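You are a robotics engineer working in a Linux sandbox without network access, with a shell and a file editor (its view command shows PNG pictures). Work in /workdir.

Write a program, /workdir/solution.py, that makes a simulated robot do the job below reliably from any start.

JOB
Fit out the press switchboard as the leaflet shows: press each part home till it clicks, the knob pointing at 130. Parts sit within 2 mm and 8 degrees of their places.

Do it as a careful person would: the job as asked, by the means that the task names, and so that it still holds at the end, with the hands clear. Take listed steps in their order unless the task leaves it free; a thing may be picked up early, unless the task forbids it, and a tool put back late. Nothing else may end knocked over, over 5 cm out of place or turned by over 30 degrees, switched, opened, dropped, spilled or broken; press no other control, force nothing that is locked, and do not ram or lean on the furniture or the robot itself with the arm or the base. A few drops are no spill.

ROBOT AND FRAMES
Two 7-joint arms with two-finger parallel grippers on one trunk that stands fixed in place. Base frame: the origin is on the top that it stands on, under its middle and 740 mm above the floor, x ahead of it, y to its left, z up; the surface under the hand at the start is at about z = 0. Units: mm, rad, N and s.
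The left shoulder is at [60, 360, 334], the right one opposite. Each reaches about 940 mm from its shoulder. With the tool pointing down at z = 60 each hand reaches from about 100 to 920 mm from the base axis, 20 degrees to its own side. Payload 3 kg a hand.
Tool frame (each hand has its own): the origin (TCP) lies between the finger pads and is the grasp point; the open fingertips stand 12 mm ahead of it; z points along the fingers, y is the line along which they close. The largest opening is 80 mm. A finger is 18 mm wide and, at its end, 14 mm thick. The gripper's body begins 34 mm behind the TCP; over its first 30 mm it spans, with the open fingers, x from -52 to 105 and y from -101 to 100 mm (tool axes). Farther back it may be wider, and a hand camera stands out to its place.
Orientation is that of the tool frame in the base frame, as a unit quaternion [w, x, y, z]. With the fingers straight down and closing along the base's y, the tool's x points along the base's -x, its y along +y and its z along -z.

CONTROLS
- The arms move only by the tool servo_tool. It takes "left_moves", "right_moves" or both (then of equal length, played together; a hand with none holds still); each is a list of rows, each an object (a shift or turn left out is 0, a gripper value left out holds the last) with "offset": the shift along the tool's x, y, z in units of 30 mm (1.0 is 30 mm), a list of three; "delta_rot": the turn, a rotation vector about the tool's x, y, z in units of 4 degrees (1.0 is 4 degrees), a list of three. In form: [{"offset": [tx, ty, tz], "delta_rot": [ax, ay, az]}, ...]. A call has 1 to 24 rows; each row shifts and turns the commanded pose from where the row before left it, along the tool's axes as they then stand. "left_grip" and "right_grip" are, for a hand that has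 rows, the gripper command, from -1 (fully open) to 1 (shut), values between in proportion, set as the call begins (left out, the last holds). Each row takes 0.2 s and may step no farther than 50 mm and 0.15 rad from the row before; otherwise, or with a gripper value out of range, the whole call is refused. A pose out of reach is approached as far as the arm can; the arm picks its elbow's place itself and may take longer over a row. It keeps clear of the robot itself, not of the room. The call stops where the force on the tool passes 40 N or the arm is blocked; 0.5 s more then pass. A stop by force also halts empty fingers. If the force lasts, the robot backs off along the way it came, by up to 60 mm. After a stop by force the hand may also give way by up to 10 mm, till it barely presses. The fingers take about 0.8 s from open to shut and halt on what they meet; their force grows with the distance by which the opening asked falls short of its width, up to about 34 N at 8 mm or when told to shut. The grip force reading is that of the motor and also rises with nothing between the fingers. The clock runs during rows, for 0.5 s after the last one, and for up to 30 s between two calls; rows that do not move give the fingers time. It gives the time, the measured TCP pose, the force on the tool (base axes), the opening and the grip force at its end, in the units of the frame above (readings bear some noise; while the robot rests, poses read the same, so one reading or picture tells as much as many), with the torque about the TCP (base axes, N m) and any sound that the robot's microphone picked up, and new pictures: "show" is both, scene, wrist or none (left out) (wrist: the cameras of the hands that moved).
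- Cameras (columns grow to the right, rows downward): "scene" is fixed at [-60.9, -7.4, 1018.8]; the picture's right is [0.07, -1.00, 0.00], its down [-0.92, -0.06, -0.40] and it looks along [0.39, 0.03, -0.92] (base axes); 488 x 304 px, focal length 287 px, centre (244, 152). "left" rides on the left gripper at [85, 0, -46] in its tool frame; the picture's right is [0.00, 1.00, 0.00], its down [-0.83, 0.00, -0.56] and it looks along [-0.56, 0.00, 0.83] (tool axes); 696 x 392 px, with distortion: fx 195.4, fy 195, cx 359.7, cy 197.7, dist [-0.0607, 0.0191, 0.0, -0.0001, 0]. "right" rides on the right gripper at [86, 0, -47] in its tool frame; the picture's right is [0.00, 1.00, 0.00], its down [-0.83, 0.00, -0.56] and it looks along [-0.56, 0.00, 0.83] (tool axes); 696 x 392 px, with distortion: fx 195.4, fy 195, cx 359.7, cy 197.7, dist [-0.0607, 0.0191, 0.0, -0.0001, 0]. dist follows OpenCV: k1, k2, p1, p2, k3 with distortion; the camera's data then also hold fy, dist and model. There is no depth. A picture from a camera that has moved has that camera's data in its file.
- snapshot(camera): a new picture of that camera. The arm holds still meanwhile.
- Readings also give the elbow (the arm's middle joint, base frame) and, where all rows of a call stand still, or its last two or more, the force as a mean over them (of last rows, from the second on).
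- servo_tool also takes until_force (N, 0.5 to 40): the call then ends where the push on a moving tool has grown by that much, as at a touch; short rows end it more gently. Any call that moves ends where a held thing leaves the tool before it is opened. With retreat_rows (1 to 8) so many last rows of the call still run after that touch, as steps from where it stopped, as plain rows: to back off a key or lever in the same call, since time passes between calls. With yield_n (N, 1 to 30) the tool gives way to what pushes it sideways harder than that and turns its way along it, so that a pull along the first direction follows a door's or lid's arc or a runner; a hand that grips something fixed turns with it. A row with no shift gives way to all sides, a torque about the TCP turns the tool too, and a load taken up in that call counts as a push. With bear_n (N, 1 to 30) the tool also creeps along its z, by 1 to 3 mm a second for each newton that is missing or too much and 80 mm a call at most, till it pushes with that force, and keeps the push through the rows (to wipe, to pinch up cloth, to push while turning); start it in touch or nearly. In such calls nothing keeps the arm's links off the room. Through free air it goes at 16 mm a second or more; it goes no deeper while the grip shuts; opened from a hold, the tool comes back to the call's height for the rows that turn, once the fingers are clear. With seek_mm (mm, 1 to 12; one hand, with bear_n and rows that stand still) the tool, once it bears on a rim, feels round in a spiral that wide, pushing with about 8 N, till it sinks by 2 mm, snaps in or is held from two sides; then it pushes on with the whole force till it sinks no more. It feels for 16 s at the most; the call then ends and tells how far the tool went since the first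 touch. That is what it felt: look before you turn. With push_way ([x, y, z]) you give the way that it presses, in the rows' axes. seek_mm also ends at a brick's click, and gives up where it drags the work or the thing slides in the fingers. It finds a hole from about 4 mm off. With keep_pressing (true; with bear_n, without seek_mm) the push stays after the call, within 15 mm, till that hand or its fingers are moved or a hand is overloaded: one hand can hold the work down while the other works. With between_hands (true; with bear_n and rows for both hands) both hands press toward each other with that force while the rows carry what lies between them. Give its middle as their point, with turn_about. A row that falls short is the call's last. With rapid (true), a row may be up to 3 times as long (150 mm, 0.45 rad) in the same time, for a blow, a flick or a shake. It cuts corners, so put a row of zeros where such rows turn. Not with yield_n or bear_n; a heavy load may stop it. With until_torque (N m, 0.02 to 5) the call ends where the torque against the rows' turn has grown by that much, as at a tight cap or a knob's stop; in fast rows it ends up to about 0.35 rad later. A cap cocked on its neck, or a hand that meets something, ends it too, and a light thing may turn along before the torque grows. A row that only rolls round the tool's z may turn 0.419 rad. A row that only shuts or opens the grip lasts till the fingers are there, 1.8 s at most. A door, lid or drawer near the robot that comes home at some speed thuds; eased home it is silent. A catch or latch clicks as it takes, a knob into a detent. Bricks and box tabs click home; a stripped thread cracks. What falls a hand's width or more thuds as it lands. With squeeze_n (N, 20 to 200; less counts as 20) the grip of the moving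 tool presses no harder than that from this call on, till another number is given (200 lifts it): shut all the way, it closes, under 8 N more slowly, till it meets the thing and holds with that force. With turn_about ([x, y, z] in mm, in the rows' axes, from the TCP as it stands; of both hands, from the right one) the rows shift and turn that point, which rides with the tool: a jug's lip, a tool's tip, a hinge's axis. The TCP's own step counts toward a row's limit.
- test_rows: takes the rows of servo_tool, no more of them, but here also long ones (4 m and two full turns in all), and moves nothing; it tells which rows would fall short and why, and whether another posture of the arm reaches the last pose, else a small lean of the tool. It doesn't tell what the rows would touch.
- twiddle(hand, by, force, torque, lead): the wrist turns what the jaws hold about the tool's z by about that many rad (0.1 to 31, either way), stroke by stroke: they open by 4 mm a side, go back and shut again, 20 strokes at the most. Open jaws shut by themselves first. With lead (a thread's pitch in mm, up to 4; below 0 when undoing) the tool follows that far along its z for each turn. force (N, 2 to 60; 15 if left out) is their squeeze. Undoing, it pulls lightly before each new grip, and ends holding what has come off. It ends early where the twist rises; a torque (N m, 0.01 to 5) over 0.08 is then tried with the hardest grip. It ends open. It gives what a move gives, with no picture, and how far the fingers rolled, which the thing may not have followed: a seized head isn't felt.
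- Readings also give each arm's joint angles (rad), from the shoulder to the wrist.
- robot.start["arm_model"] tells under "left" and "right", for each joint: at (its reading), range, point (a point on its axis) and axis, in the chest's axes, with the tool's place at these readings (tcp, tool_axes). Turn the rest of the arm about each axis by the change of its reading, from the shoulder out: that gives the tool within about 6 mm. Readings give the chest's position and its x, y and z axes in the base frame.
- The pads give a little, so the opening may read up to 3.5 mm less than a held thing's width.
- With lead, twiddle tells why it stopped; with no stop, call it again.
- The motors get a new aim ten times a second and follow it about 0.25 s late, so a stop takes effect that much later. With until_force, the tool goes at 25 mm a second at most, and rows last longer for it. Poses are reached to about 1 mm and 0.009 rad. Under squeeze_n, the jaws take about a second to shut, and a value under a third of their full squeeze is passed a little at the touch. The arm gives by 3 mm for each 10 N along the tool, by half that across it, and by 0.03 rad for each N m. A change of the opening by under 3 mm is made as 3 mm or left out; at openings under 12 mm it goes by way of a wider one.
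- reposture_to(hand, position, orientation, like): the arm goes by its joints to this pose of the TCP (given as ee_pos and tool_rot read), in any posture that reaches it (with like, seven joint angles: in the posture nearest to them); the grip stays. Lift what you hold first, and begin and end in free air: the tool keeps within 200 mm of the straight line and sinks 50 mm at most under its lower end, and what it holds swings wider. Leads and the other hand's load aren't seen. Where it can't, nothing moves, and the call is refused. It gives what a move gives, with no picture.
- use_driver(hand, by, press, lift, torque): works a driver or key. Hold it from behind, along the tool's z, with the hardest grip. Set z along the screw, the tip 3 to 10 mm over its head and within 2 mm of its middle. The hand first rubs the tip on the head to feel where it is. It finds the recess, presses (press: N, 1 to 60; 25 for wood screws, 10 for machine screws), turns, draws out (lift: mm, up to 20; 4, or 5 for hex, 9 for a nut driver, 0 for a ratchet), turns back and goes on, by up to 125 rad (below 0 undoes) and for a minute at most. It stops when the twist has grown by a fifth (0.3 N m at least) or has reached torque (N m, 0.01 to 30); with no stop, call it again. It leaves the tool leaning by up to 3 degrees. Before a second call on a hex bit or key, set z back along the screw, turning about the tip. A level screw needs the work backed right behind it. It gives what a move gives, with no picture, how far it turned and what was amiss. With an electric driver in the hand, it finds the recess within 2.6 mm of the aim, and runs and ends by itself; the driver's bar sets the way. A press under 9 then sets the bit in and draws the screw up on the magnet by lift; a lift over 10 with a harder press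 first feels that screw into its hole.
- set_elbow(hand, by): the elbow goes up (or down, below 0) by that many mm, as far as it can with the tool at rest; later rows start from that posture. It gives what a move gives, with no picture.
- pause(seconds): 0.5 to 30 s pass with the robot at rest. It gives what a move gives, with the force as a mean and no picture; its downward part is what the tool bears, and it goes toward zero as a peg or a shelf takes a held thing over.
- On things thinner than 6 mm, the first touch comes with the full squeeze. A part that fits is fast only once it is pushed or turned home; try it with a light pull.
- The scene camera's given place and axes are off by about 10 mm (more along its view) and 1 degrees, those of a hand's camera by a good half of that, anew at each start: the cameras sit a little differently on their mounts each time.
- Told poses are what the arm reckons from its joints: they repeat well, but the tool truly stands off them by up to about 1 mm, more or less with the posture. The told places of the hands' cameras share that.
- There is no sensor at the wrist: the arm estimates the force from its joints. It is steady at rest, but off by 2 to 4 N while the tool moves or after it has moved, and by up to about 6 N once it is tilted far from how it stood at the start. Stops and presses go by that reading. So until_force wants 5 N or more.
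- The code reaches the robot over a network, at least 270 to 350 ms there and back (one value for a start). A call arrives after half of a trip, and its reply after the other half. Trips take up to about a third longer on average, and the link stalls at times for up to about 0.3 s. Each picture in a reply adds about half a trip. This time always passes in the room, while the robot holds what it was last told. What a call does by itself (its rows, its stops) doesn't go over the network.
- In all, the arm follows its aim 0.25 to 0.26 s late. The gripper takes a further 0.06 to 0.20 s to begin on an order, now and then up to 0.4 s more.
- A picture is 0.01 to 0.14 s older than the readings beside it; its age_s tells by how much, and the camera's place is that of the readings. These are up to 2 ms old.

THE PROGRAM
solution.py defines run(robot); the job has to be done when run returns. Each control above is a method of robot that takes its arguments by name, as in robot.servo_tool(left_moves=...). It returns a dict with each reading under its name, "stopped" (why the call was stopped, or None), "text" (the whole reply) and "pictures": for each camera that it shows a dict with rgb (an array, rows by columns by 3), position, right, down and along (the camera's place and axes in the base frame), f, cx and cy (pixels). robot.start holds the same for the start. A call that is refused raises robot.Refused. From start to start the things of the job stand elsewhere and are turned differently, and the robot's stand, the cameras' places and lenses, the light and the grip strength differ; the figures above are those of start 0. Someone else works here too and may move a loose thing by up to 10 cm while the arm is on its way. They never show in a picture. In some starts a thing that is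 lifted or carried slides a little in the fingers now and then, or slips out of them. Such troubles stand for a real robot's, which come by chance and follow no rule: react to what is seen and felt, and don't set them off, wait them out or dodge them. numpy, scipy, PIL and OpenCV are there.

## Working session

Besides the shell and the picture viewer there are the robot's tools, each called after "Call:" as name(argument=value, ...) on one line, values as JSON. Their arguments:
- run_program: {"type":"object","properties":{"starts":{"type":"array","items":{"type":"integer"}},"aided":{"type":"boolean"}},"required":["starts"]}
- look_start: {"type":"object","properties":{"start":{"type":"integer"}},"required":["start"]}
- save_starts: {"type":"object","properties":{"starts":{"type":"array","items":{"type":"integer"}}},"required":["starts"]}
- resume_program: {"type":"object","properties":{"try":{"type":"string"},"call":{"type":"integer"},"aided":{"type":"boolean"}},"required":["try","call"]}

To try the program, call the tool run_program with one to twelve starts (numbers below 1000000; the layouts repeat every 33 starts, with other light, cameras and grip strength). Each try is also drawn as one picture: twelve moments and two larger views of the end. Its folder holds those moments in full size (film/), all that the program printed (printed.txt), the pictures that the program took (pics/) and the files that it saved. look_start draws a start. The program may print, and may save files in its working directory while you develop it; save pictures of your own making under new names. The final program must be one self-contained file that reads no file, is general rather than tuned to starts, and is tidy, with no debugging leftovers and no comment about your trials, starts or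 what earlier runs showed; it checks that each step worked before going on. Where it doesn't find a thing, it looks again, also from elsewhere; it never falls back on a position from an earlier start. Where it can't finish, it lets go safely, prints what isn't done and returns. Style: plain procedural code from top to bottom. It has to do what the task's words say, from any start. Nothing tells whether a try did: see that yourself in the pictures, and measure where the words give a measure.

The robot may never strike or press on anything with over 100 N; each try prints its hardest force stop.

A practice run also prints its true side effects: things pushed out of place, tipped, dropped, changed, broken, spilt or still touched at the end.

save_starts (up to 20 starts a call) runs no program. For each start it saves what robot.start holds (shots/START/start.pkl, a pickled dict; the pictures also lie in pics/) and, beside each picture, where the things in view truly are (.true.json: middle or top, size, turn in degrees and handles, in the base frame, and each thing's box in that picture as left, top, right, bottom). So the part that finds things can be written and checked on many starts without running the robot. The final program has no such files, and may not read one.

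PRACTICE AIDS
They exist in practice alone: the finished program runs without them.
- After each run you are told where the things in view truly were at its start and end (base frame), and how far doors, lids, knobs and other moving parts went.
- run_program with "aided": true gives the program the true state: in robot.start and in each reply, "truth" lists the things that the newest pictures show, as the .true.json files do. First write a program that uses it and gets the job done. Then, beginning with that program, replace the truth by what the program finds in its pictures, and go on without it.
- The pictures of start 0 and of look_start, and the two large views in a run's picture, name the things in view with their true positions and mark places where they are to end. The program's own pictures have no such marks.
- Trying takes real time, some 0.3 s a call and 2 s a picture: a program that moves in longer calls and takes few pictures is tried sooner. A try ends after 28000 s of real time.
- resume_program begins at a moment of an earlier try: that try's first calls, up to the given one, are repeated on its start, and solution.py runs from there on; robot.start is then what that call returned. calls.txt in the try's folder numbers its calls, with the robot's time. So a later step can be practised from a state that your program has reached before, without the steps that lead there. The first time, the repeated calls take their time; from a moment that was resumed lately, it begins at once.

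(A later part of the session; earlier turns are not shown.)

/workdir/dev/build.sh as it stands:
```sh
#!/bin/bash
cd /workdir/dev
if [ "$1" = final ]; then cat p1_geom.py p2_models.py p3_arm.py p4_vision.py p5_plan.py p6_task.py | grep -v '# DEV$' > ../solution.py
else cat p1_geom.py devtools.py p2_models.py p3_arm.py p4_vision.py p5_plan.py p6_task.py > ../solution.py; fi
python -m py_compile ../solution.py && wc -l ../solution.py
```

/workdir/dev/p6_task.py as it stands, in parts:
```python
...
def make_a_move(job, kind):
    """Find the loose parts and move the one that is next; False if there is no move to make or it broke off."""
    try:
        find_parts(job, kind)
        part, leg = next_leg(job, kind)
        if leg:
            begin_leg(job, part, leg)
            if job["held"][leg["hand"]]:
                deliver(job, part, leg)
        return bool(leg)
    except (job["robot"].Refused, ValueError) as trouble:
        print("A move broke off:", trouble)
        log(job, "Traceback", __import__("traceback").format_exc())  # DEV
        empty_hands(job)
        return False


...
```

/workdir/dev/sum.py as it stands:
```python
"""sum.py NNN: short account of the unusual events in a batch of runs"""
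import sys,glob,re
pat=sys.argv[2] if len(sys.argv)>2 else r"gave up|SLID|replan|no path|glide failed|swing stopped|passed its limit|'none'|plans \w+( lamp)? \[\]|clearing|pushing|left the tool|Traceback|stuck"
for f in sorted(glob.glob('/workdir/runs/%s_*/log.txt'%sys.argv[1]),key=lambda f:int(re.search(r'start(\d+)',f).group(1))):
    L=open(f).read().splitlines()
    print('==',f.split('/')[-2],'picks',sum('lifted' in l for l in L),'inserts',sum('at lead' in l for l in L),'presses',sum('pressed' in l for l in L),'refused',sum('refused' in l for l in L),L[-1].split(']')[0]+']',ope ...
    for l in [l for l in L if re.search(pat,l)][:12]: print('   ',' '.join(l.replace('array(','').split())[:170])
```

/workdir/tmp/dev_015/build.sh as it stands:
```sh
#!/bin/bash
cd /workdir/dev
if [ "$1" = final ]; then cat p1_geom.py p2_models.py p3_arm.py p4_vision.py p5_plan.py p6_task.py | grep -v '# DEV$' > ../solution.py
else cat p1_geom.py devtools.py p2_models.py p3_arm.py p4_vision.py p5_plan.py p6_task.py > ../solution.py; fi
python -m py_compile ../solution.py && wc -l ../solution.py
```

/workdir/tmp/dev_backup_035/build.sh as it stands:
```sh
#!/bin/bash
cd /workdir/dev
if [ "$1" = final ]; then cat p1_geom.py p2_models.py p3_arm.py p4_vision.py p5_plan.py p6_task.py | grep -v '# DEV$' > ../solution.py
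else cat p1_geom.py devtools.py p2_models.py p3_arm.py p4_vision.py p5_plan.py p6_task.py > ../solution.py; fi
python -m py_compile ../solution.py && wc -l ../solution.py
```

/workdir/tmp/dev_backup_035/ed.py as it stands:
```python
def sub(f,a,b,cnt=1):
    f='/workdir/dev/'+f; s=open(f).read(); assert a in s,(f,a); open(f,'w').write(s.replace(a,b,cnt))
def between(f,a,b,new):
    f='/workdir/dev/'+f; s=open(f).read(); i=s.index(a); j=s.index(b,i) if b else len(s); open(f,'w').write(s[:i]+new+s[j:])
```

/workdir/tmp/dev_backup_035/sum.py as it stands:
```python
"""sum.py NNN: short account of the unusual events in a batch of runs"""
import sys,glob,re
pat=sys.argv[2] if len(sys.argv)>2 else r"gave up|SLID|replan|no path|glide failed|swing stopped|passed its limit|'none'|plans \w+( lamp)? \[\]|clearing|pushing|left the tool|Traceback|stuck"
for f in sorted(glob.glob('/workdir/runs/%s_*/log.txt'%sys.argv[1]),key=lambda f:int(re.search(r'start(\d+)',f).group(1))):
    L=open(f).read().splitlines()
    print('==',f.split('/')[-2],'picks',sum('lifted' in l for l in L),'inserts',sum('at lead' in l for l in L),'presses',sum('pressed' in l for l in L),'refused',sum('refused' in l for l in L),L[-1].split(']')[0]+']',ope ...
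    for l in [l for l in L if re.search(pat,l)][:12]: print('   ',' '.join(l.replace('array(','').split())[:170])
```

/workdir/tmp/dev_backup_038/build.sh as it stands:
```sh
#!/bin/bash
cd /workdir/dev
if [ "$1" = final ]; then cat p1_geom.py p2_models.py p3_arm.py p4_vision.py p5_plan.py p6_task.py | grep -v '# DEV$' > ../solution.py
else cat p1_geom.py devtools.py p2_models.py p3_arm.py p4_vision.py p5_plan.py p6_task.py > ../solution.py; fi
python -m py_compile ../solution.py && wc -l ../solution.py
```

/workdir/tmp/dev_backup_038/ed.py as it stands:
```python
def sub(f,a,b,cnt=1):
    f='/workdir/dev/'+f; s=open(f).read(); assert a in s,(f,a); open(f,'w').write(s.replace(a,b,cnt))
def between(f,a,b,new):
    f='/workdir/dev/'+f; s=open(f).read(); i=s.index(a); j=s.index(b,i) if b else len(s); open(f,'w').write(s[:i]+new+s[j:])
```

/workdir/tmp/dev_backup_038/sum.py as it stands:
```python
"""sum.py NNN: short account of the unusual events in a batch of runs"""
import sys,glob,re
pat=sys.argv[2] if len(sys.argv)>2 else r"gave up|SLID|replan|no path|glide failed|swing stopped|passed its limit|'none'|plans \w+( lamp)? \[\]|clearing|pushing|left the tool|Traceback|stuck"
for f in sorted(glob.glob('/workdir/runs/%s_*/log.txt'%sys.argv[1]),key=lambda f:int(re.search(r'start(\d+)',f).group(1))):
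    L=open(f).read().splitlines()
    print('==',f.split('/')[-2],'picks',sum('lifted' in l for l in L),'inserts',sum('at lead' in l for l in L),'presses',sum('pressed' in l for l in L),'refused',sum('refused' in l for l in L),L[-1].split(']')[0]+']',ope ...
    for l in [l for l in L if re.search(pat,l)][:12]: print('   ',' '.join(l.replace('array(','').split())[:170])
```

```bash
cd /workdir; grep -n "def sunk_in" -A32 dev/p4_vision.py; awk '{print NF}' tmp/one0.txt | sort -n | tail -1; cat tmp/one0.txt tmp/one1.txt | grep -E "([A-Za-z]+~|\)) .*(~|\)) .*(~|\)) " | cut -c1-150 | head -30
```

```text
397:def sunk_in(job, kind, frames):
398-    """How deep a part in some poses would stick in the switchboard."""
399-    points = creases(kind)[:24, :2].mean(1) if kind == "fuse" else SHAPES[kind][0]["points"]
400-    placed = points @ np.swapaxes(frames[..., :3, :3], -1, -2) + frames[..., None, :3, 3]
401-    return -clearance(placed, [bounds(shape, job["board"]) for shape in [PANEL] + FITTINGS], far=0)
402-
403-
404-def line_poses(job, views, lines, kind, place):
405-    """Poses near a place in which a long part made of boxes lies on the views' lines; its long axis is sought first."""
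406-    axes = about(2, np.arange(400) * np.pi * (3 - 5 ** 0.5)) @ about(1, np.arcsin(np.linspace(0, 1, 400)))
407-    rod, middle = np.array([[(-20, 0, 0), (20, 0, 0), (0, 1, 0), (0, -1, 0)]]), pose(HULLS[kind]["middle"])
408-    shares, lengths = on_lines(job, views, lines, 12, rod, np.array([pose(place, rot) for rot in axes]))
409-    frames = []
410-    for _ in range(2):
411-        best = axes[(shares * lengths ** 0.5).argmax()]
412-        shares[np.abs(axes[:, :, 0] @ best[:, 0]) > 0.85] = 0
413-        frames += [pose(place, best @ about(0, roll)) @ inverse(middle) for roll in np.arange(12) * np.pi / 6]
414-    scatter = np.random.default_rng(0).normal(size=(600, 6)) * [9, 9, 9, 0.2, 0.1, 0.1] * (np.arange(600) > 0)[:, None]
415-    for blur, count, width, keep in ((3, 600, 1, 24), (2, 150, 0.35, 24), (1.2, 150, 0.17, 12)):
416-        steps = middle @ [pose(step[:3], turn(step[3:])) for step in width * scatter[:count]] @ inverse(middle)
417-        tries = np.array(frames)[:, None] @ steps
418-        shares, lengths = on_lines(job, views, lines, blur, creases(kind), tries.reshape(-1, 4, 4))
419-        sunk = sunk_in(job, kind, tries) / (4 + 2 * blur)
420-        merits = (shares * lengths ** 0.5).reshape(-1, count) / np.exp(sunk ** 2)
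421-        frames = [tries[k, merits[k].argmax()] for k in np.argsort(-merits.max(1))[:keep]]
422-    return frames
423-
424-
425-def touching_planes(job, views, part, place):
426-    """Planes (normal, offset) through the cameras that touch the part's patch near a place."""
427-    planes = []
428-    for view in views:
429-        camera = camera_of(job, view)
25
ok   5 L22 knob at [  63. -135.   68.] down [ 1. -0.  0.] 198s (K20) (K17) (K7) K2
ok   11 L4 fuse at [-167.  158.   11.] down [ 0.  -1.   0.3] 110s (R7) (T6) (F7) F4
ok   44 L22 fuse at [-128.   67.   31.] down [ 0. -0.  1.] 46s T~ (T9) (F28) (F6) F5
ok   100 L25 knob at [123.  12.  22.] down [0. 0. 1.] 36s (K25) (K18) (K4) K2
FAIL 215 L28 cover at [-107.   48.   27.] down [-1.  0. -0.] 51s C~ C~ C~ C~ C~ C~ C~ C~
ok   273 L4 fuse at [  73. -164.   23.] down [-0.   1.   0.3] 28s (R7) (T5) (F9) F4
ok   287 L30 knob at [-104. -145.   28.] down [1. 0. 0.] 52s (K21) (K21) (K6) K2
```

```bash
cd /workdir; pkill -f tmp/one.py; dev/build.sh final; cp solution.py tmp/final_preview.py; python tmp/lint.py tmp/final_preview.py; dev/build.sh; rm -rf tmp/dev_backup_042; cp -r dev tmp/dev_backup_042
```

```text
2140 ../solution.py
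undefined {'trouble'}
2141 lines; max len 120
2196 ../solution.py
```

Call:
run_program(starts=[234,235,236,237,238,239,241,242,243,244,245,246])

```text
start 234: the program ran to its end; ended at 967 s after 493 calls; force stops 0; side effects: none; picture: runs/043_start234/film.png
truly, at the start (base frame, mm): fuse carrier middle [271.0, 416.0, 24.0], turned -119.0 degrees; fuse carrier middle [250.0, 276.0, 24.0], turned 162.0 degrees; heater relay middle [475.0, 403.0, 27.0], turned 100.0 degrees; press timer middle [402.0, 419.0, 34.0], turned 91.0 degrees; red pilot lamp middle [285.0, -288.0, 23.0], turned -28.0 degrees; green pilot lamp middle [230.0, -342.0, 11.0], turned -117.0 degrees; heat knob middle [311.0, -151.0, 22.0], turned 16.0 degrees; terminal cover middle [444.0, -133.0, 23.0], turned 136.0 degrees; switchboard leaflet middle [621.0, -82.0, 133.0], turned -90.0 degrees; blue work shorts middle [626.0, 419.0, 33.0], its own corners (two of the hem, then the upper outer ends) [[574.0, 428.0, 1.0], [579.0, 311.0, 1.0], [687.0, 297.0, 3.0], [714.0, 446.0, 3.0]], the middle of its top edge [642.0, 341.0, 1.0], 18% lying open; press switchboard middle [365.0, 80.0, 41.0], turned -90.0 degrees; electrical parts board middle [365.0, 80.0, 13.0], turned -90.0 degrees
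truly, at the end (base frame, mm): fuse carrier middle [405.0, 142.0, 74.0], turned 90.0 degrees; fuse carrier middle [406.0, 192.0, 74.0], turned 90.0 degrees; heater relay middle [410.0, 70.0, 82.0], turned -90.0 degrees; press timer middle [410.0, -12.0, 89.0], turned -90.0 degrees; red pilot lamp middle [317.0, 192.0, 70.0], turned -92.0 degrees; green pilot lamp middle [317.0, 142.0, 70.0], turned -96.0 degrees; heat knob middle [313.0, 70.0, 65.0], turned -89.0 degrees; terminal cover middle [313.0, -12.0, 63.0], turned -90.0 degrees
All parts have clicked home.

start 235: the program ran to its end; ended at 1031 s after 507 calls; force stops 0; side effects: none; picture: runs/043_start235/film.png
truly, at the start (base frame, mm): fuse carrier middle [289.0, 312.0, 24.0], turned -162.0 degrees; fuse carrier middle [193.0, 283.0, 19.0], turned 141.0 degrees; heater relay middle [390.0, 327.0, 27.0], turned 17.0 degrees; press timer middle [374.0, 187.0, 34.0], turned 174.0 degrees; red pilot lamp middle [282.0, -396.0, 23.0], turned 150.0 degrees; green pilot lamp middle [244.0, -345.0, 23.0], turned 37.0 degrees; heat knob middle [261.0, -295.0, 22.0], turned 111.0 degrees; terminal cover middle [408.0, -288.0, 23.0], turned 19.0 degrees; switchboard leaflet middle [624.0, -244.0, 133.0], turned -90.0 degrees; blue work shorts middle [626.0, 319.0, 33.0], its own corners (two of the hem, then the upper outer ends) [[574.0, 328.0, 1.0], [579.0, 211.0, 1.0], [687.0, 197.0, 3.0], [714.0, 346.0, 3.0]], the middle of its top edge [642.0, 241.0, 1.0], 18% lying open; press switchboard middle [365.0, -20.0, 41.0], turned -90.0 degrees; electrical parts board middle [365.0, -20.0, 13.0], turned -90.0 degrees
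truly, at the end (base frame, mm): fuse carrier middle [406.0, 42.0, 74.0], turned 90.0 degrees; fuse carrier middle [405.0, 92.0, 74.0], turned -90.0 degrees; heater relay middle [410.0, -30.0, 82.0], turned -90.0 degrees; press timer middle [410.0, -112.0, 89.0], turned -90.0 degrees; red pilot lamp middle [317.0, 92.0, 70.0], turned -123.0 degrees; green pilot lamp middle [317.0, 42.0, 70.0], turned 83.0 degrees; heat knob middle [313.0, -30.0, 65.0], turned -91.0 degrees; terminal cover middle [313.0, -112.0, 63.0], turned 90.0 degrees
All parts have clicked home.

start 236: the program ran to its end; ended at 1150 s after 577 calls; force stops 0; side effects: none; picture: runs/043_start236/film.png
truly, at the start (base frame, mm): fuse carrier middle [186.0, -100.0, 24.0], turned -79.0 degrees; fuse carrier middle [385.0, -33.0, 22.0], turned 56.0 degrees; heater relay middle [296.0, -246.0, 28.0], turned -48.0 degrees; press timer middle [193.0, -194.0, 34.0], turned 163.0 degrees; red pilot lamp middle [200.0, -625.0, 23.0], turned -57.0 degrees; green pilot lamp middle [255.0, -728.0, 23.0], turned -23.0 degrees; heat knob middle [163.0, -772.0, 17.0], turned -157.0 degrees; terminal cover middle [325.0, -680.0, 23.0], turned 148.0 degrees; blue work shorts middle [576.0, -81.0, 33.0], its own corners (two of the hem, then the upper outer ends) [[524.0, -72.0, 1.0], [529.0, -189.0, 1.0], [637.0, -203.0, 3.0], [664.0, -54.0, 3.0]], the middle of its top edge [592.0, -159.0, 1.0], 18% lying open
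truly, at the end (base frame, mm): fuse carrier middle [356.0, -358.0, 75.0], turned 90.0 degrees; fuse carrier middle [356.0, -308.0, 74.0], turned 90.0 degrees; heater relay middle [360.0, -430.0, 82.0], turned -90.0 degrees; press timer middle [360.0, -512.0, 89.0], turned -90.0 degrees; red pilot lamp middle [267.0, -308.0, 70.0], turned 57.0 degrees; green pilot lamp middle [267.0, -358.0, 70.0], turned 90.0 degrees; heat knob middle [263.0, -430.0, 65.0], turned -90.0 degrees; terminal cover middle [263.0, -512.0, 63.0], turned -90.0 degrees; wooden stacking cup middle [260.0, 590.0, 17.0], turned -90.0 degrees
All parts have clicked home.

start 237: the program ran to its end; ended at 1357 s after 663 calls; force stops 1, the hardest at 40 N; side effects: none; picture: runs/043_start237/film.png
truly, at the start (base frame, mm): fuse carrier middle [206.0, 244.0, 12.0], turned 0.0 degrees; fuse carrier middle [260.0, 384.0, 24.0], turned -63.0 degrees; heater relay middle [411.0, 477.0, 22.0], turned 90.0 degrees; press timer middle [372.0, 298.0, 34.0], turned 99.0 degrees; red pilot lamp middle [272.0, -92.0, 23.0], turned 129.0 degrees; green pilot lamp middle [239.0, -213.0, 23.0], turned 71.0 degrees; heat knob middle [242.0, -320.0, 16.0], turned 176.0 degrees; terminal cover middle [404.0, -111.0, 23.0], turned -122.0 degrees; switchboard leaflet middle [623.0, -151.0, 133.0], turned -90.0 degrees; blue work shorts middle [626.0, 419.0, 33.0], its own corners (two of the hem, then the upper outer ends) [[574.0, 428.0, 1.0], [579.0, 311.0, 1.0], [687.0, 297.0, 3.0], [714.0, 446.0, 3.0]], the middle of its top edge [642.0, 341.0, 1.0], 18% lying open; press switchboard middle [365.0, 80.0, 41.0], turned -90.0 degrees; electrical parts board middle [365.0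, 80.0, 13.0], turned -90.0 degrees; green tray middle [380.0, 742.0, 20.0], turned -90.0 degrees
truly, at the end (base frame, mm): fuse carrier middle [405.0, 142.0, 74.0], turned 90.0 degrees; fuse carrier middle [405.0, 192.0, 74.0], turned -90.0 degrees; heater relay middle [410.0, 70.0, 82.0], turned -90.0 degrees; press timer middle [410.0, -12.0, 89.0], turned -90.0 degrees; red pilot lamp middle [317.0, 192.0, 70.0], turned -152.0 degrees; green pilot lamp middle [317.0, 142.0, 70.0], turned -120.0 degrees; heat knob middle [313.0, 70.0, 65.0], turned -90.0 degrees; terminal cover middle [313.0, -12.0, 63.0], turned 90.0 degrees
All parts have clicked home.

start 238: the program ran to its end; ended at 984 s after 467 calls; force stops 0; side effects: none; picture: runs/043_start238/film.png
truly, at the start (base frame, mm): fuse carrier middle [327.0, 4.0, 24.0], turned -62.0 degrees; fuse carrier middle [361.0, -156.0, 24.0], turned 9.0 degrees; heater relay middle [248.0, -178.0, 27.0], turned 168.0 degrees; press timer middle [425.0, -160.0, 49.0], turned -90.0 degrees; red pilot lamp middle [237.0, -611.0, 23.0], turned 139.0 degrees; green pilot lamp middle [262.0, -811.0, 11.0], turned 40.0 degrees; heat knob middle [288.0, -659.0, 22.0], turned -32.0 degrees; terminal cover middle [463.0, -594.0, 23.0], turned -174.0 degrees; blue work shorts middle [626.0, -30.0, 33.0], its own corners (two of the hem, then the upper outer ends) [[574.0, -22.0, 1.0], [579.0, -139.0, 1.0], [687.0, -153.0, 3.0], [714.0, -4.0, 3.0]], the middle of its top edge [642.0, -108.0, 1.0], 18% lying open; press switchboard middle [365.0, -370.0, 41.0], turned -90.0 degrees; electrical parts board middle [365.0, -370.0, 13.0], turned -90.0 degrees
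truly, at the end (base frame, mm): fuse carrier middle [406.0, -308.0, 74.0], turned 90.0 degrees; fuse carrier middle [406.0, -258.0, 74.0], turned 90.0 degrees; heater relay middle [410.0, -380.0, 82.0], turned -90.0 degrees; press timer middle [410.0, -462.0, 89.0], turned -90.0 degrees; red pilot lamp middle [317.0, -258.0, 70.0], turned 103.0 degrees; green pilot lamp middle [317.0, -308.0, 70.0], turned 15.0 degrees; heat knob middle [313.0, -380.0, 65.0], turned -89.0 degrees; terminal cover middle [313.0, -462.0, 63.0], turned 90.0 degrees
All parts have clicked home.

start 239: the program ran to its end; ended at 808 s after 415 calls; force stops 0; side effects: none; picture: runs/043_start239/film.png
truly, at the start (base frame, mm): fuse carrier middle [401.0, -12.0, 24.0], turned -109.0 degrees; fuse carrier middle [230.0, -133.0, 26.0], turned 92.0 degrees; heater relay middle [337.0, -41.0, 28.0], turned 167.0 degrees; press timer middle [425.0, -152.0, 34.0], turned 15.0 degrees; red pilot lamp middle [232.0, -607.0, 23.0], turned -73.0 degrees; green pilot lamp middle [186.0, -798.0, 11.0], turned 98.0 degrees; heat knob middle [204.0, -694.0, 22.0], turned 116.0 degrees; terminal cover middle [316.0, -626.0, 23.0], turned 22.0 degrees; blue work shorts middle [576.0, -31.0, 33.0], its own corners (two of the hem, then the upper outer ends) [[524.0, -22.0, 1.0], [529.0, -139.0, 1.0], [637.0, -153.0, 3.0], [664.0, -4.0, 3.0]], the middle of its top edge [592.0, -109.0, 1.0], 18% lying open
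truly, at the end (base frame, mm): fuse carrier middle [356.0, -258.0, 74.0], turned 90.0 degrees; fuse carrier middle [356.0, -308.0, 74.0], turned -90.0 degrees; heater relay middle [360.0, -380.0, 82.0], turned -90.0 degrees; press timer middle [360.0, -463.0, 89.0], turned -90.0 degrees; red pilot lamp middle [267.0, -258.0, 70.0], turned 63.0 degrees; green pilot lamp middle [267.0, -308.0, 70.0], turned -58.0 degrees; heat knob middle [263.0, -380.0, 65.0], turned -90.0 degrees; terminal cover middle [263.0, -462.0, 63.0], turned 90.0 degrees; wooden stacking cup middle [260.0, 640.0, 17.0], turned -90.0 degrees
All parts have clicked home.

start 241: the program ran to its end; ended at 1594 s after 777 calls; force stops 0; side effects: none; picture: runs/043_start241/film.png
truly, at the start (base frame, mm): fuse carrier middle [419.0, -269.0, 35.0], turned -154.0 degrees; fuse carrier middle [204.0, -537.0, 19.0], turned 162.0 degrees; heater relay middle [443.0, -91.0, 27.0], turned 91.0 degrees; press timer middle [202.0, -395.0, 29.0], turned -180.0 degrees; red pilot lamp middle [145.0, -864.0, 11.0], turned -138.0 degrees; green pilot lamp middle [262.0, -658.0, 23.0], turned 50.0 degrees; heat knob middle [313.0, -880.0, 10.0], turned -61.0 degrees; terminal cover middle [347.0, -733.0, 23.0], turned -153.0 degrees; blue work shorts middle [626.0, -130.0, 33.0], its own corners (two of the hem, then the upper outer ends) [[574.0, -122.0, 1.0], [579.0, -239.0, 1.0], [687.0, -253.0, 3.0], [714.0, -104.0, 3.0]], the middle of its top edge [643.0, -208.0, 1.0], 18% lying open
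truly, at the end (base frame, mm): fuse carrier middle [405.0, -410.0, 75.0], turned 90.0 degrees; fuse carrier middle [405.0, -360.0, 74.0], turned -90.0 degrees; heater relay middle [410.0, -482.0, 82.0], turned -90.0 degrees; press timer middle [410.0, -564.0, 89.0], turned -90.0 degrees; red pilot lamp middle [317.0, -360.0, 70.0], turned -131.0 degrees; green pilot lamp middle [317.0, -410.0, 70.0], turned -90.0 degrees; heat knob middle [313.0, -482.0, 65.0], turned -90.0 degrees; terminal cover middle [313.0, -564.0, 63.0], turned -90.0 degrees
All parts have clicked home.

start 242: the program ran to its end; ended at 1083 s after 534 calls; force stops 0; side effects: none; picture: runs/043_start242/film.png
truly, at the start (base frame, mm): fuse carrier middle [207.0, 287.0, 19.0], turned -131.0 degrees; fuse carrier middle [209.0, 394.0, 20.0], turned 140.0 degrees; heater relay middle [283.0, 245.0, 27.0], turned -178.0 degrees; press timer middle [409.0, 453.0, 34.0], turned 77.0 degrees; red pilot lamp middle [238.0, -343.0, 11.0], turned -29.0 degrees; green pilot lamp middle [275.0, -260.0, 23.0], turned 156.0 degrees; heat knob middle [299.0, -335.0, 10.0], turned -88.0 degrees; terminal cover middle [361.0, -148.0, 23.0], turned -166.0 degrees; switchboard leaflet middle [613.0, -143.0, 133.0], turned -90.0 degrees; blue work shorts middle [626.0, 420.0, 33.0], its own corners (two of the hem, then the upper outer ends) [[573.0, 428.0, 1.0], [578.0, 311.0, 1.0], [687.0, 297.0, 3.0], [714.0, 446.0, 3.0]], the middle of its top edge [642.0, 342.0, 1.0], 18% lying open; press switchboard middle [365.0, 80.0, 41.0], turned -90.0 degrees
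truly, at the end (base frame, mm): fuse carrier middle [405.0, 142.0, 74.0], turned 90.0 degrees; fuse carrier middle [405.0, 192.0, 74.0], turned 90.0 degrees; heater relay middle [410.0, 70.0, 82.0], turned -90.0 degrees; press timer middle [410.0, -12.0, 89.0], turned -90.0 degrees; red pilot lamp middle [317.0, 192.0, 70.0], turned 37.0 degrees; green pilot lamp middle [317.0, 142.0, 70.0], turned -134.0 degrees; heat knob middle [313.0, 70.0, 65.0], turned -90.0 degrees; terminal cover middle [313.0, -12.0, 63.0], turned -90.0 degrees
All parts have clicked home.

start 243: the program ran to its end; ended at 1364 s after 690 calls; force stops 0; side effects: none; picture: runs/043_start243/film.png
truly, at the start (base frame, mm): fuse carrier middle [428.0, 453.0, 24.0], turned 115.0 degrees; fuse carrier middle [201.0, -23.0, 19.0], turned -170.0 degrees; heater relay middle [235.0, 187.0, 27.0], turned -174.0 degrees; press timer middle [335.0, 457.0, 34.0], turned 98.0 degrees; red pilot lamp middle [185.0, -246.0, 11.0], turned 173.0 degrees; green pilot lamp middle [248.0, -220.0, 23.0], turned -16.0 degrees; heat knob middle [264.0, -310.0, 17.0], turned -72.0 degrees; terminal cover middle [425.0, -105.0, 23.0], turned -73.0 degrees; switchboard leaflet middle [626.0, -173.0, 133.0], turned -90.0 degrees; blue work shorts middle [626.0, 419.0, 33.0], its own corners (two of the hem, then the upper outer ends) [[574.0, 428.0, 1.0], [579.0, 311.0, 1.0], [687.0, 297.0, 3.0], [714.0, 446.0, 3.0]], the middle of its top edge [642.0, 341.0, 1.0], 18% lying open; press switchboard middle [365.0, 80.0, 41.0], turned -90.0 degrees; electrical parts board middle [365.0, 80.0, 13.0], turned -90.0 degrees
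truly, at the end (base frame, mm): fuse carrier middle [406.0, 142.0, 74.0], turned 90.0 degrees; fuse carrier middle [406.0, 192.0, 74.0], turned -90.0 degrees; heater relay middle [410.0, 70.0, 82.0], turned -90.0 degrees; press timer middle [410.0, -12.0, 89.0], turned -90.0 degrees; red pilot lamp middle [317.0, 192.0, 70.0], turned -100.0 degrees; green pilot lamp middle [317.0, 142.0, 70.0], turned -155.0 degrees; heat knob middle [313.0, 70.0, 65.0], turned -88.0 degrees; terminal cover middle [313.0, -12.0, 63.0], turned 90.0 degrees
All parts have clicked home.

start 244: the program ran to its end; ended at 1120 s after 547 calls; force stops 0; side effects: none; picture: runs/043_start244/film.png
truly, at the start (base frame, mm): fuse carrier middle [372.0, 268.0, 24.0], turned -103.0 degrees; fuse carrier middle [209.0, -20.0, 12.0], turned -174.0 degrees; heater relay middle [234.0, 162.0, 27.0], turned 159.0 degrees; press timer middle [412.0, 346.0, 34.0], turned 73.0 degrees; red pilot lamp middle [292.0, -191.0, 23.0], turned -21.0 degrees; green pilot lamp middle [241.0, -358.0, 23.0], turned 23.0 degrees; heat knob middle [262.0, -270.0, 22.0], turned 171.0 degrees; terminal cover middle [349.0, -276.0, 23.0], turned -76.0 degrees; switchboard leaflet middle [621.0, -198.0, 133.0], turned -93.0 degrees; blue work shorts middle [626.0, 319.0, 33.0], its own corners (two of the hem, then the upper outer ends) [[574.0, 328.0, 1.0], [579.0, 211.0, 1.0], [687.0, 197.0, 3.0], [714.0, 346.0, 3.0]], the middle of its top edge [642.0, 241.0, 1.0], 18% lying open; press switchboard middle [365.0, -20.0, 41.0], turned -90.0 degrees
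truly, at the end (base frame, mm): fuse carrier middle [406.0, 92.0, 74.0], turned 90.0 degrees; fuse carrier middle [406.0, 42.0, 74.0], turned 90.0 degrees; heater relay middle [410.0, -30.0, 82.0], turned -90.0 degrees; press timer middle [410.0, -112.0, 89.0], turned -90.0 degrees; red pilot lamp middle [317.0, 92.0, 70.0], turned -125.0 degrees; green pilot lamp middle [317.0, 42.0, 70.0], turned 110.0 degrees; heat knob middle [313.0, -30.0, 65.0], turned -90.0 degrees; terminal cover middle [313.0, -112.0, 63.0], turned -90.0 degrees
All parts have clicked home.

start 245: the program ran to its end; ended at 1094 s after 544 calls; force stops 0; side effects: none; picture: runs/043_start245/film.png
truly, at the start (base frame, mm): fuse carrier middle [212.0, 230.0, 12.0], turned -180.0 degrees; fuse carrier middle [384.0, 251.0, 24.0], turned 80.0 degrees; heater relay middle [239.0, 364.0, 27.0], turned -163.0 degrees; press timer middle [467.0, 322.0, 34.0], turned 85.0 degrees; green pilot lamp middle [147.0, 5.0, 11.0], turned -94.0 degrees; heat knob middle [239.0, -276.0, 22.0], turned 14.0 degrees; terminal cover middle [354.0, -141.0, 23.0], turned -144.0 degrees; switchboard leaflet middle [619.0, -145.0, 133.0], turned -89.0 degrees; press switchboard middle [365.0, 80.0, 41.0], turned -90.0 degrees; electrical parts board middle [365.0, 80.0, 13.0], turned -90.0 degrees; blue work shorts middle [626.0, 419.0, 33.0], its own corners (two of the hem, then the upper outer ends) [[574.0, 428.0, 1.0], [579.0, 311.0, 1.0], [687.0, 297.0, 3.0], [714.0, 446.0, 3.0]], the middle of its top edge [642.0, 341.0, 1.0], 18% lying open
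truly, at the end (base frame, mm): fuse carrier middle [405.0, 192.0, 74.0], turned 90.0 degrees; fuse carrier middle [405.0, 142.0, 74.0], turned 90.0 degrees; heater relay middle [410.0, 70.0, 82.0], turned -90.0 degrees; press timer middle [410.0, -12.0, 89.0], turned -90.0 degrees; red pilot lamp middle [317.0, 192.0, 70.0], turned -66.0 degrees; green pilot lamp middle [317.0, 142.0, 70.0], turned 179.0 degrees; heat knob middle [313.0, 70.0, 65.0], turned -90.0 degrees; terminal cover middle [313.0, -12.0, 63.0], turned -90.0 degrees
All parts have clicked home.

start 246: the program ran to its end; ended at 1591 s after 795 calls; force stops 0; side effects: none; picture: runs/043_start246/film.png
truly, at the start (base frame, mm): fuse carrier middle [417.0, -105.0, 24.0], turned -146.0 degrees; fuse carrier middle [403.0, 1.0, 24.0], turned 2.0 degrees; heater relay middle [291.0, -41.0, 27.0], turned 67.0 degrees; press timer middle [156.0, -256.0, 30.0], turned 173.0 degrees; red pilot lamp middle [232.0, -740.0, 23.0], turned 174.0 degrees; green pilot lamp middle [116.0, -569.0, 11.0], turned -45.0 degrees; heat knob middle [203.0, -591.0, 22.0], turned 75.0 degrees; terminal cover middle [398.0, -615.0, 23.0], turned -90.0 degrees; blue work shorts middle [576.0, -31.0, 33.0], its own corners (two of the hem, then the upper outer ends) [[524.0, -22.0, 1.0], [529.0, -139.0, 1.0], [637.0, -153.0, 3.0], [664.0, -4.0, 3.0]], the middle of its top edge [592.0, -109.0, 1.0], 18% lying open
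truly, at the end (base frame, mm): fuse carrier middle [356.0, -258.0, 74.0], turned 90.0 degrees; fuse carrier middle [356.0, -308.0, 74.0], turned 90.0 degrees; heater relay middle [360.0, -380.0, 82.0], turned -90.0 degrees; press timer middle [360.0, -462.0, 89.0], turned -90.0 degrees; red pilot lamp middle [267.0, -258.0, 70.0], turned 89.0 degrees; green pilot lamp middle [267.0, -308.0, 70.0], turned -135.0 degrees; heat knob middle [263.0, -380.0, 65.0], turned -90.0 degrees; terminal cover middle [263.0, -462.0, 63.0], turned -90.0 degrees; wooden stacking cup middle [260.0, 640.0, 17.0], turned -90.0 degrees
All parts have clicked home.
```

```bash
cd /workdir
python dev/sum.py 043 | grep -v -E "plans|clearing" | cut -c1-170 | head -50
```

```text
== 043_start234 picks 12 inserts 8 presses 7 refused 0 [956|93|v71] All parts have clicked home.
== 043_start235 picks 13 inserts 8 presses 7 refused 1 [1023|115|v75] All parts have clicked home.
== 043_start236 picks 14 inserts 9 presses 6 refused 0 [1136|90|v89] All parts have clicked home.
    [367|40|v43] rise failed left stopped in row 4 (left hand): the held thing left the tool; the commanded pose is now the measured one [ 0.2 0.4 51.7] [0.1 0. 0.1]
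    [368|40|v43] gave up fuse 0.0 False [384. -32.8 114.6] ['snap'] None
    [977|80|v78] in hand 0.22 -23 SLID
    [977|82|v78] replan right w32 cost 4.3 b24>b24 az-80 lay [-220. -240. 0.] [-0. -0. -1.] THEN right w32 cost 3.0 b24>b24 az0
== 043_start237 picks 18 inserts 8 presses 6 refused 0 [1348|143|v99] All parts have clicked home.
    [968|115|v73] in hand 0.20 -10 SLID
    [968|115|v73] replan none
    [980|115|v73] gave up green lamp 19.7 True [ 399.8 -247.9 113.9] ['snap'] None
    [1206|136|v89] gave up knob 0.0 False [ 403.7 -258.6 114. ] ['snap'] stopped in row 5 (right hand): the held thing left the tool; the commanded pose is now the measur
    [1348|143|v99] pressed [ 0.8 0.6 -0.2] [-0.1 0. -0. ] ['snap'] stopped in row 2 (right hand): the force on the tool passed its limit at 40 N (the readings are from af
== 043_start238 picks 11 inserts 9 presses 6 refused 0 [973|82|v76] All parts have clicked home.
== 043_start239 picks 10 inserts 8 presses 6 refused 1 [797|62|v63] All parts have clicked home.
== 043_start241 picks 17 inserts 9 presses 7 refused 3 [1589|196|v128] All parts have clicked home.
    [908|138|v86] gave up relay 0.0 False [ 370.7 -115.9 114.9] ['snap'] stopped in row 5 (right hand): the held thing left the tool; the commanded pose is now the measur
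    [949|140|v90] gave up relay 0.0 False [ 393.4 -102.2 111. ] ['snap'] stopped in row 5 (right hand): the held thing left the tool; the commanded pose is now the measur
== 043_start242 picks 14 inserts 8 presses 5 refused 2 [1072|100|v80] All parts have clicked home.
    [1016|97|v75] rise failed left stopped in row 4 (left hand): the held thing left the tool; the commanded pose is now the measured one [ 1. 0.2 55.8] [-0.2 0.2 0.2]
    [1017|97|v75] gave up cover 0.0 False [ 361.1 -147.8 113.8] ['snap'] None
== 043_start243 picks 17 inserts 9 presses 5 refused 0 [1354|124|v109] All parts have clicked home.
    [587|75|v64] in hand 0.15 -67 SLID
    [587|76|v64] replan left w44 cost 6.8 b54>b38 az60 lay [ -4. 333. 24.] [-0. 1. -0.] THEN left w44 cost 4.2 b50>c56 az90
    [651|78|v68] gave up fuse 6.3 False [376.9 438.3 101.6] [] stopped in row 5 (left hand): the held thing left the tool; the commanded pose is now the measured one
    [1157|109|v95] in hand 0.23 -13 SLID
    [1157|112|v95] replan right w32 cost 3.1 b45>b24 az15 lay [ 40. -340. 12.] [-0. -0. -1.] THEN right w32 cost 1.4 b12>b12 az0
== 043_start244 picks 13 inserts 10 presses 7 refused 5 [1111|89|v77] All parts have clicked home.
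    [904|80|v66] replan none
    [918|80|v66] gave up green lamp 19.5 True [ 251.1 -367.3 114.7] [] None
== 043_start245 picks 12 inserts 8 presses 6 refused 3 [1082|81|v82] All parts have clicked home.
== 043_start246 picks 18 inserts 8 presses 6 refused 4 [1581|126|v114] All parts have clicked home.
    [576|50|v54] swing stopped right [-1.2 0.8 1.5 2.8 -1.6 0.3 1.3] [-1.162, 0.716, 1.484, 2.768, -1.606, 0.29, 1.279] stopped (right hand): the held thing left the tool
    [578|50|v54] gave up relay 0.0 False [354.3 -82.2 162.6] ['snap', 'thud'] stopped (right hand): the held thing left the tool; the commanded pose is now the measured o
    [1100|100|v88] in hand 0.18 -13 SLID
    [1100|100|v88] replan none
    [1109|100|v88] gave up green lamp 18.9 True [303.5 -19.7 114.7] ['snap'] None
    [1169|102|v92] replan left w21 cost 6.8 b46>c48 az119
    [1175|104|v92] replan left w21 cost 8.6 b46>b25 az113 lay [ 2. 338. 22.] [ 0.9 -0.3 -0.3] THEN right w21 cost 4.8 b42>c52 az72
    [1311|111|v98] glide failed right None [ 1.3 -9.7 -9.8] [-3. 1.4 3.5]
    [1336|111|v99] in hand 0.22 -12 SLID
    [1336|114|v99] replan right w32 cost 6.0 b8>b8 az-13 lay [ -0. -340. 12.] [-0. -0. -1.] THEN right w32 cost 3.8 b28>b28 az-0
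    [1426|119|v104] gave up knob 0.0 False [ 316. -709.9 118.2] ['snap'] stopped in row 5 (right hand): the held thing left the tool; the commanded pose is now the measur
```

```bash
cd /workdir; dev/build.sh final; python tmp/lint.py solution.py; head -40 solution.py; grep -n -i -E "DEV|log\(|open\(|pickle|truth|start [0-9]|trial|earlier run|imwrite|__import__|\bdev\b|talk|brief|describe" solution.py; echo ---; grep -n "^ *#" solution.py | cut -c1-150; grep -n "print(" solution.py
```

```text
2140 ../solution.py
undefined {'trouble'}
2141 lines; max len 120
"""Fit out the press switchboard: two fuse carriers, relay, timer, two lamps, knob and cover.

The hand cameras are calibrated on the switchboard. Then, in the leaflet's order, each part is located by fitting
its shape to pictures, taken in a grip that lets it be turned upright, checked in the hand, felt into its socket
and pressed till it clicks. A part that no grip can bring there is first laid down anew or pushed into the open,
a neighbour in its way is moved aside, and a part that has been moved or lost is looked for again.
Lengths are in mm, angles in rad, poses are 4 x 4 matrices.
"""
import functools
import itertools

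import cv2
import numpy as np
from scipy.spatial import ConvexHull, cKDTree
from scipy.spatial.transform import Rotation

HANDS = ("left", "right")
UP = np.array([0.0, 0.0, 1.0])


# ---------------------------------------------------------------- poses

def unit(v):
    v = np.asarray(v, float)
    return v / np.maximum(np.linalg.norm(v, axis=-1, keepdims=True), 1e-12)


def turn(vector):
    return Rotation.from_rotvec(vector).as_matrix()


def turn_vector(rot):
    return Rotation.from_matrix(rot).as_rotvec()


def about(axis, angle):
    """Turns about x (0), y (1) or z (2), for one angle or an array of them."""
    c, s = np.cos(angle), np.sin(angle)
    i, j = (axis + 1) % 3, (axis + 2) % 3
    rot = np.zeros(np.shape(angle) + (3, 3))
703:    return np.log(np.asarray(rgb, np.float32) + 8) @ TONE_AXES
982:            misfit = np.log(len(pixels) * pixel_area / area) / 0.6
1041:            total, count = total + near * np.log(sample(density, pixels[None])[0] + 0.01), count + near
1136:    cost, found = -np.log(weight).sum(1), []
---
21:# ---------------------------------------------------------------- poses
107:# ---------------------------------------------------------------- shapes
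150:# Each part in its own frame: the origin on the face that it sits on, the axes those of the switchboard.
168:# How each part shows from afar: its hue, the height of its middle and its area.
172:# The directions, in a part's own frame, that point down when it lies on a flat top.
179:# The switchboard's frame lies on the table under its middle. The seats stand in the leaflet's order.
275:# ---------------------------------------------------------------- the arms' geometry
286:# Balls (x, y, z, radius) that cover the right arm's links, each in the frame that it rides on; the left is mirrored.
446:# ---------------------------------------------------------------- moving
679:# ---------------------------------------------------------------- pictures
686:# Gloss fades a colour along a curve in the plane of the two hue axes.
776:# ---------------------------------------------------------------- fitting shapes to edges
883:# ---------------------------------------------------------------- the switchboard
905:# ---------------------------------------------------------------- finding the parts
1219:# ---------------------------------------------------------------- choosing grips
1221:# Where a part can be taken: the axis along which the jaws close and two corners of what lies between them.
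1233:# A grasp: the tool's pose in the part's frame and at the pick, the width held, the opening that clears the whole
1234:# part, and a number shared by the grasps that differ by a shift alone.
1621:# ---------------------------------------------------------------- looking round
1623:# Where the left camera is held and what it is turned to, in the switchboard's frame; mirrored for the right one.
1799:# ---------------------------------------------------------------- handling the parts
2098:        print("A move broke off:", trouble)
2140:    print("Not done: " + ", ".join(kind for kind, _ in to_do) if to_do else "All parts have clicked home.")
```

```bash
cd /workdir; cat > /tmp/e1.py <<'E'
from ed import *
sub('p6_task.py','''    except (job["robot"].Refused, ValueError) as trouble:''','''    except Exception as trouble:''')
E
cd dev; PYTHONPATH=. python /tmp/e1.py; cd ..; dev/build.sh final; python tmp/lint.py solution.py; python -c "import ast;ast.parse(open('solution.py').read())"; cp solution.py tmp/final_A.py; md5sum solution.py
```

```text
2140 ../solution.py
undefined {'trouble'}
2141 lines; max len 120
695b35385e74f0ce85ee6cffc73d906c  solution.py
```

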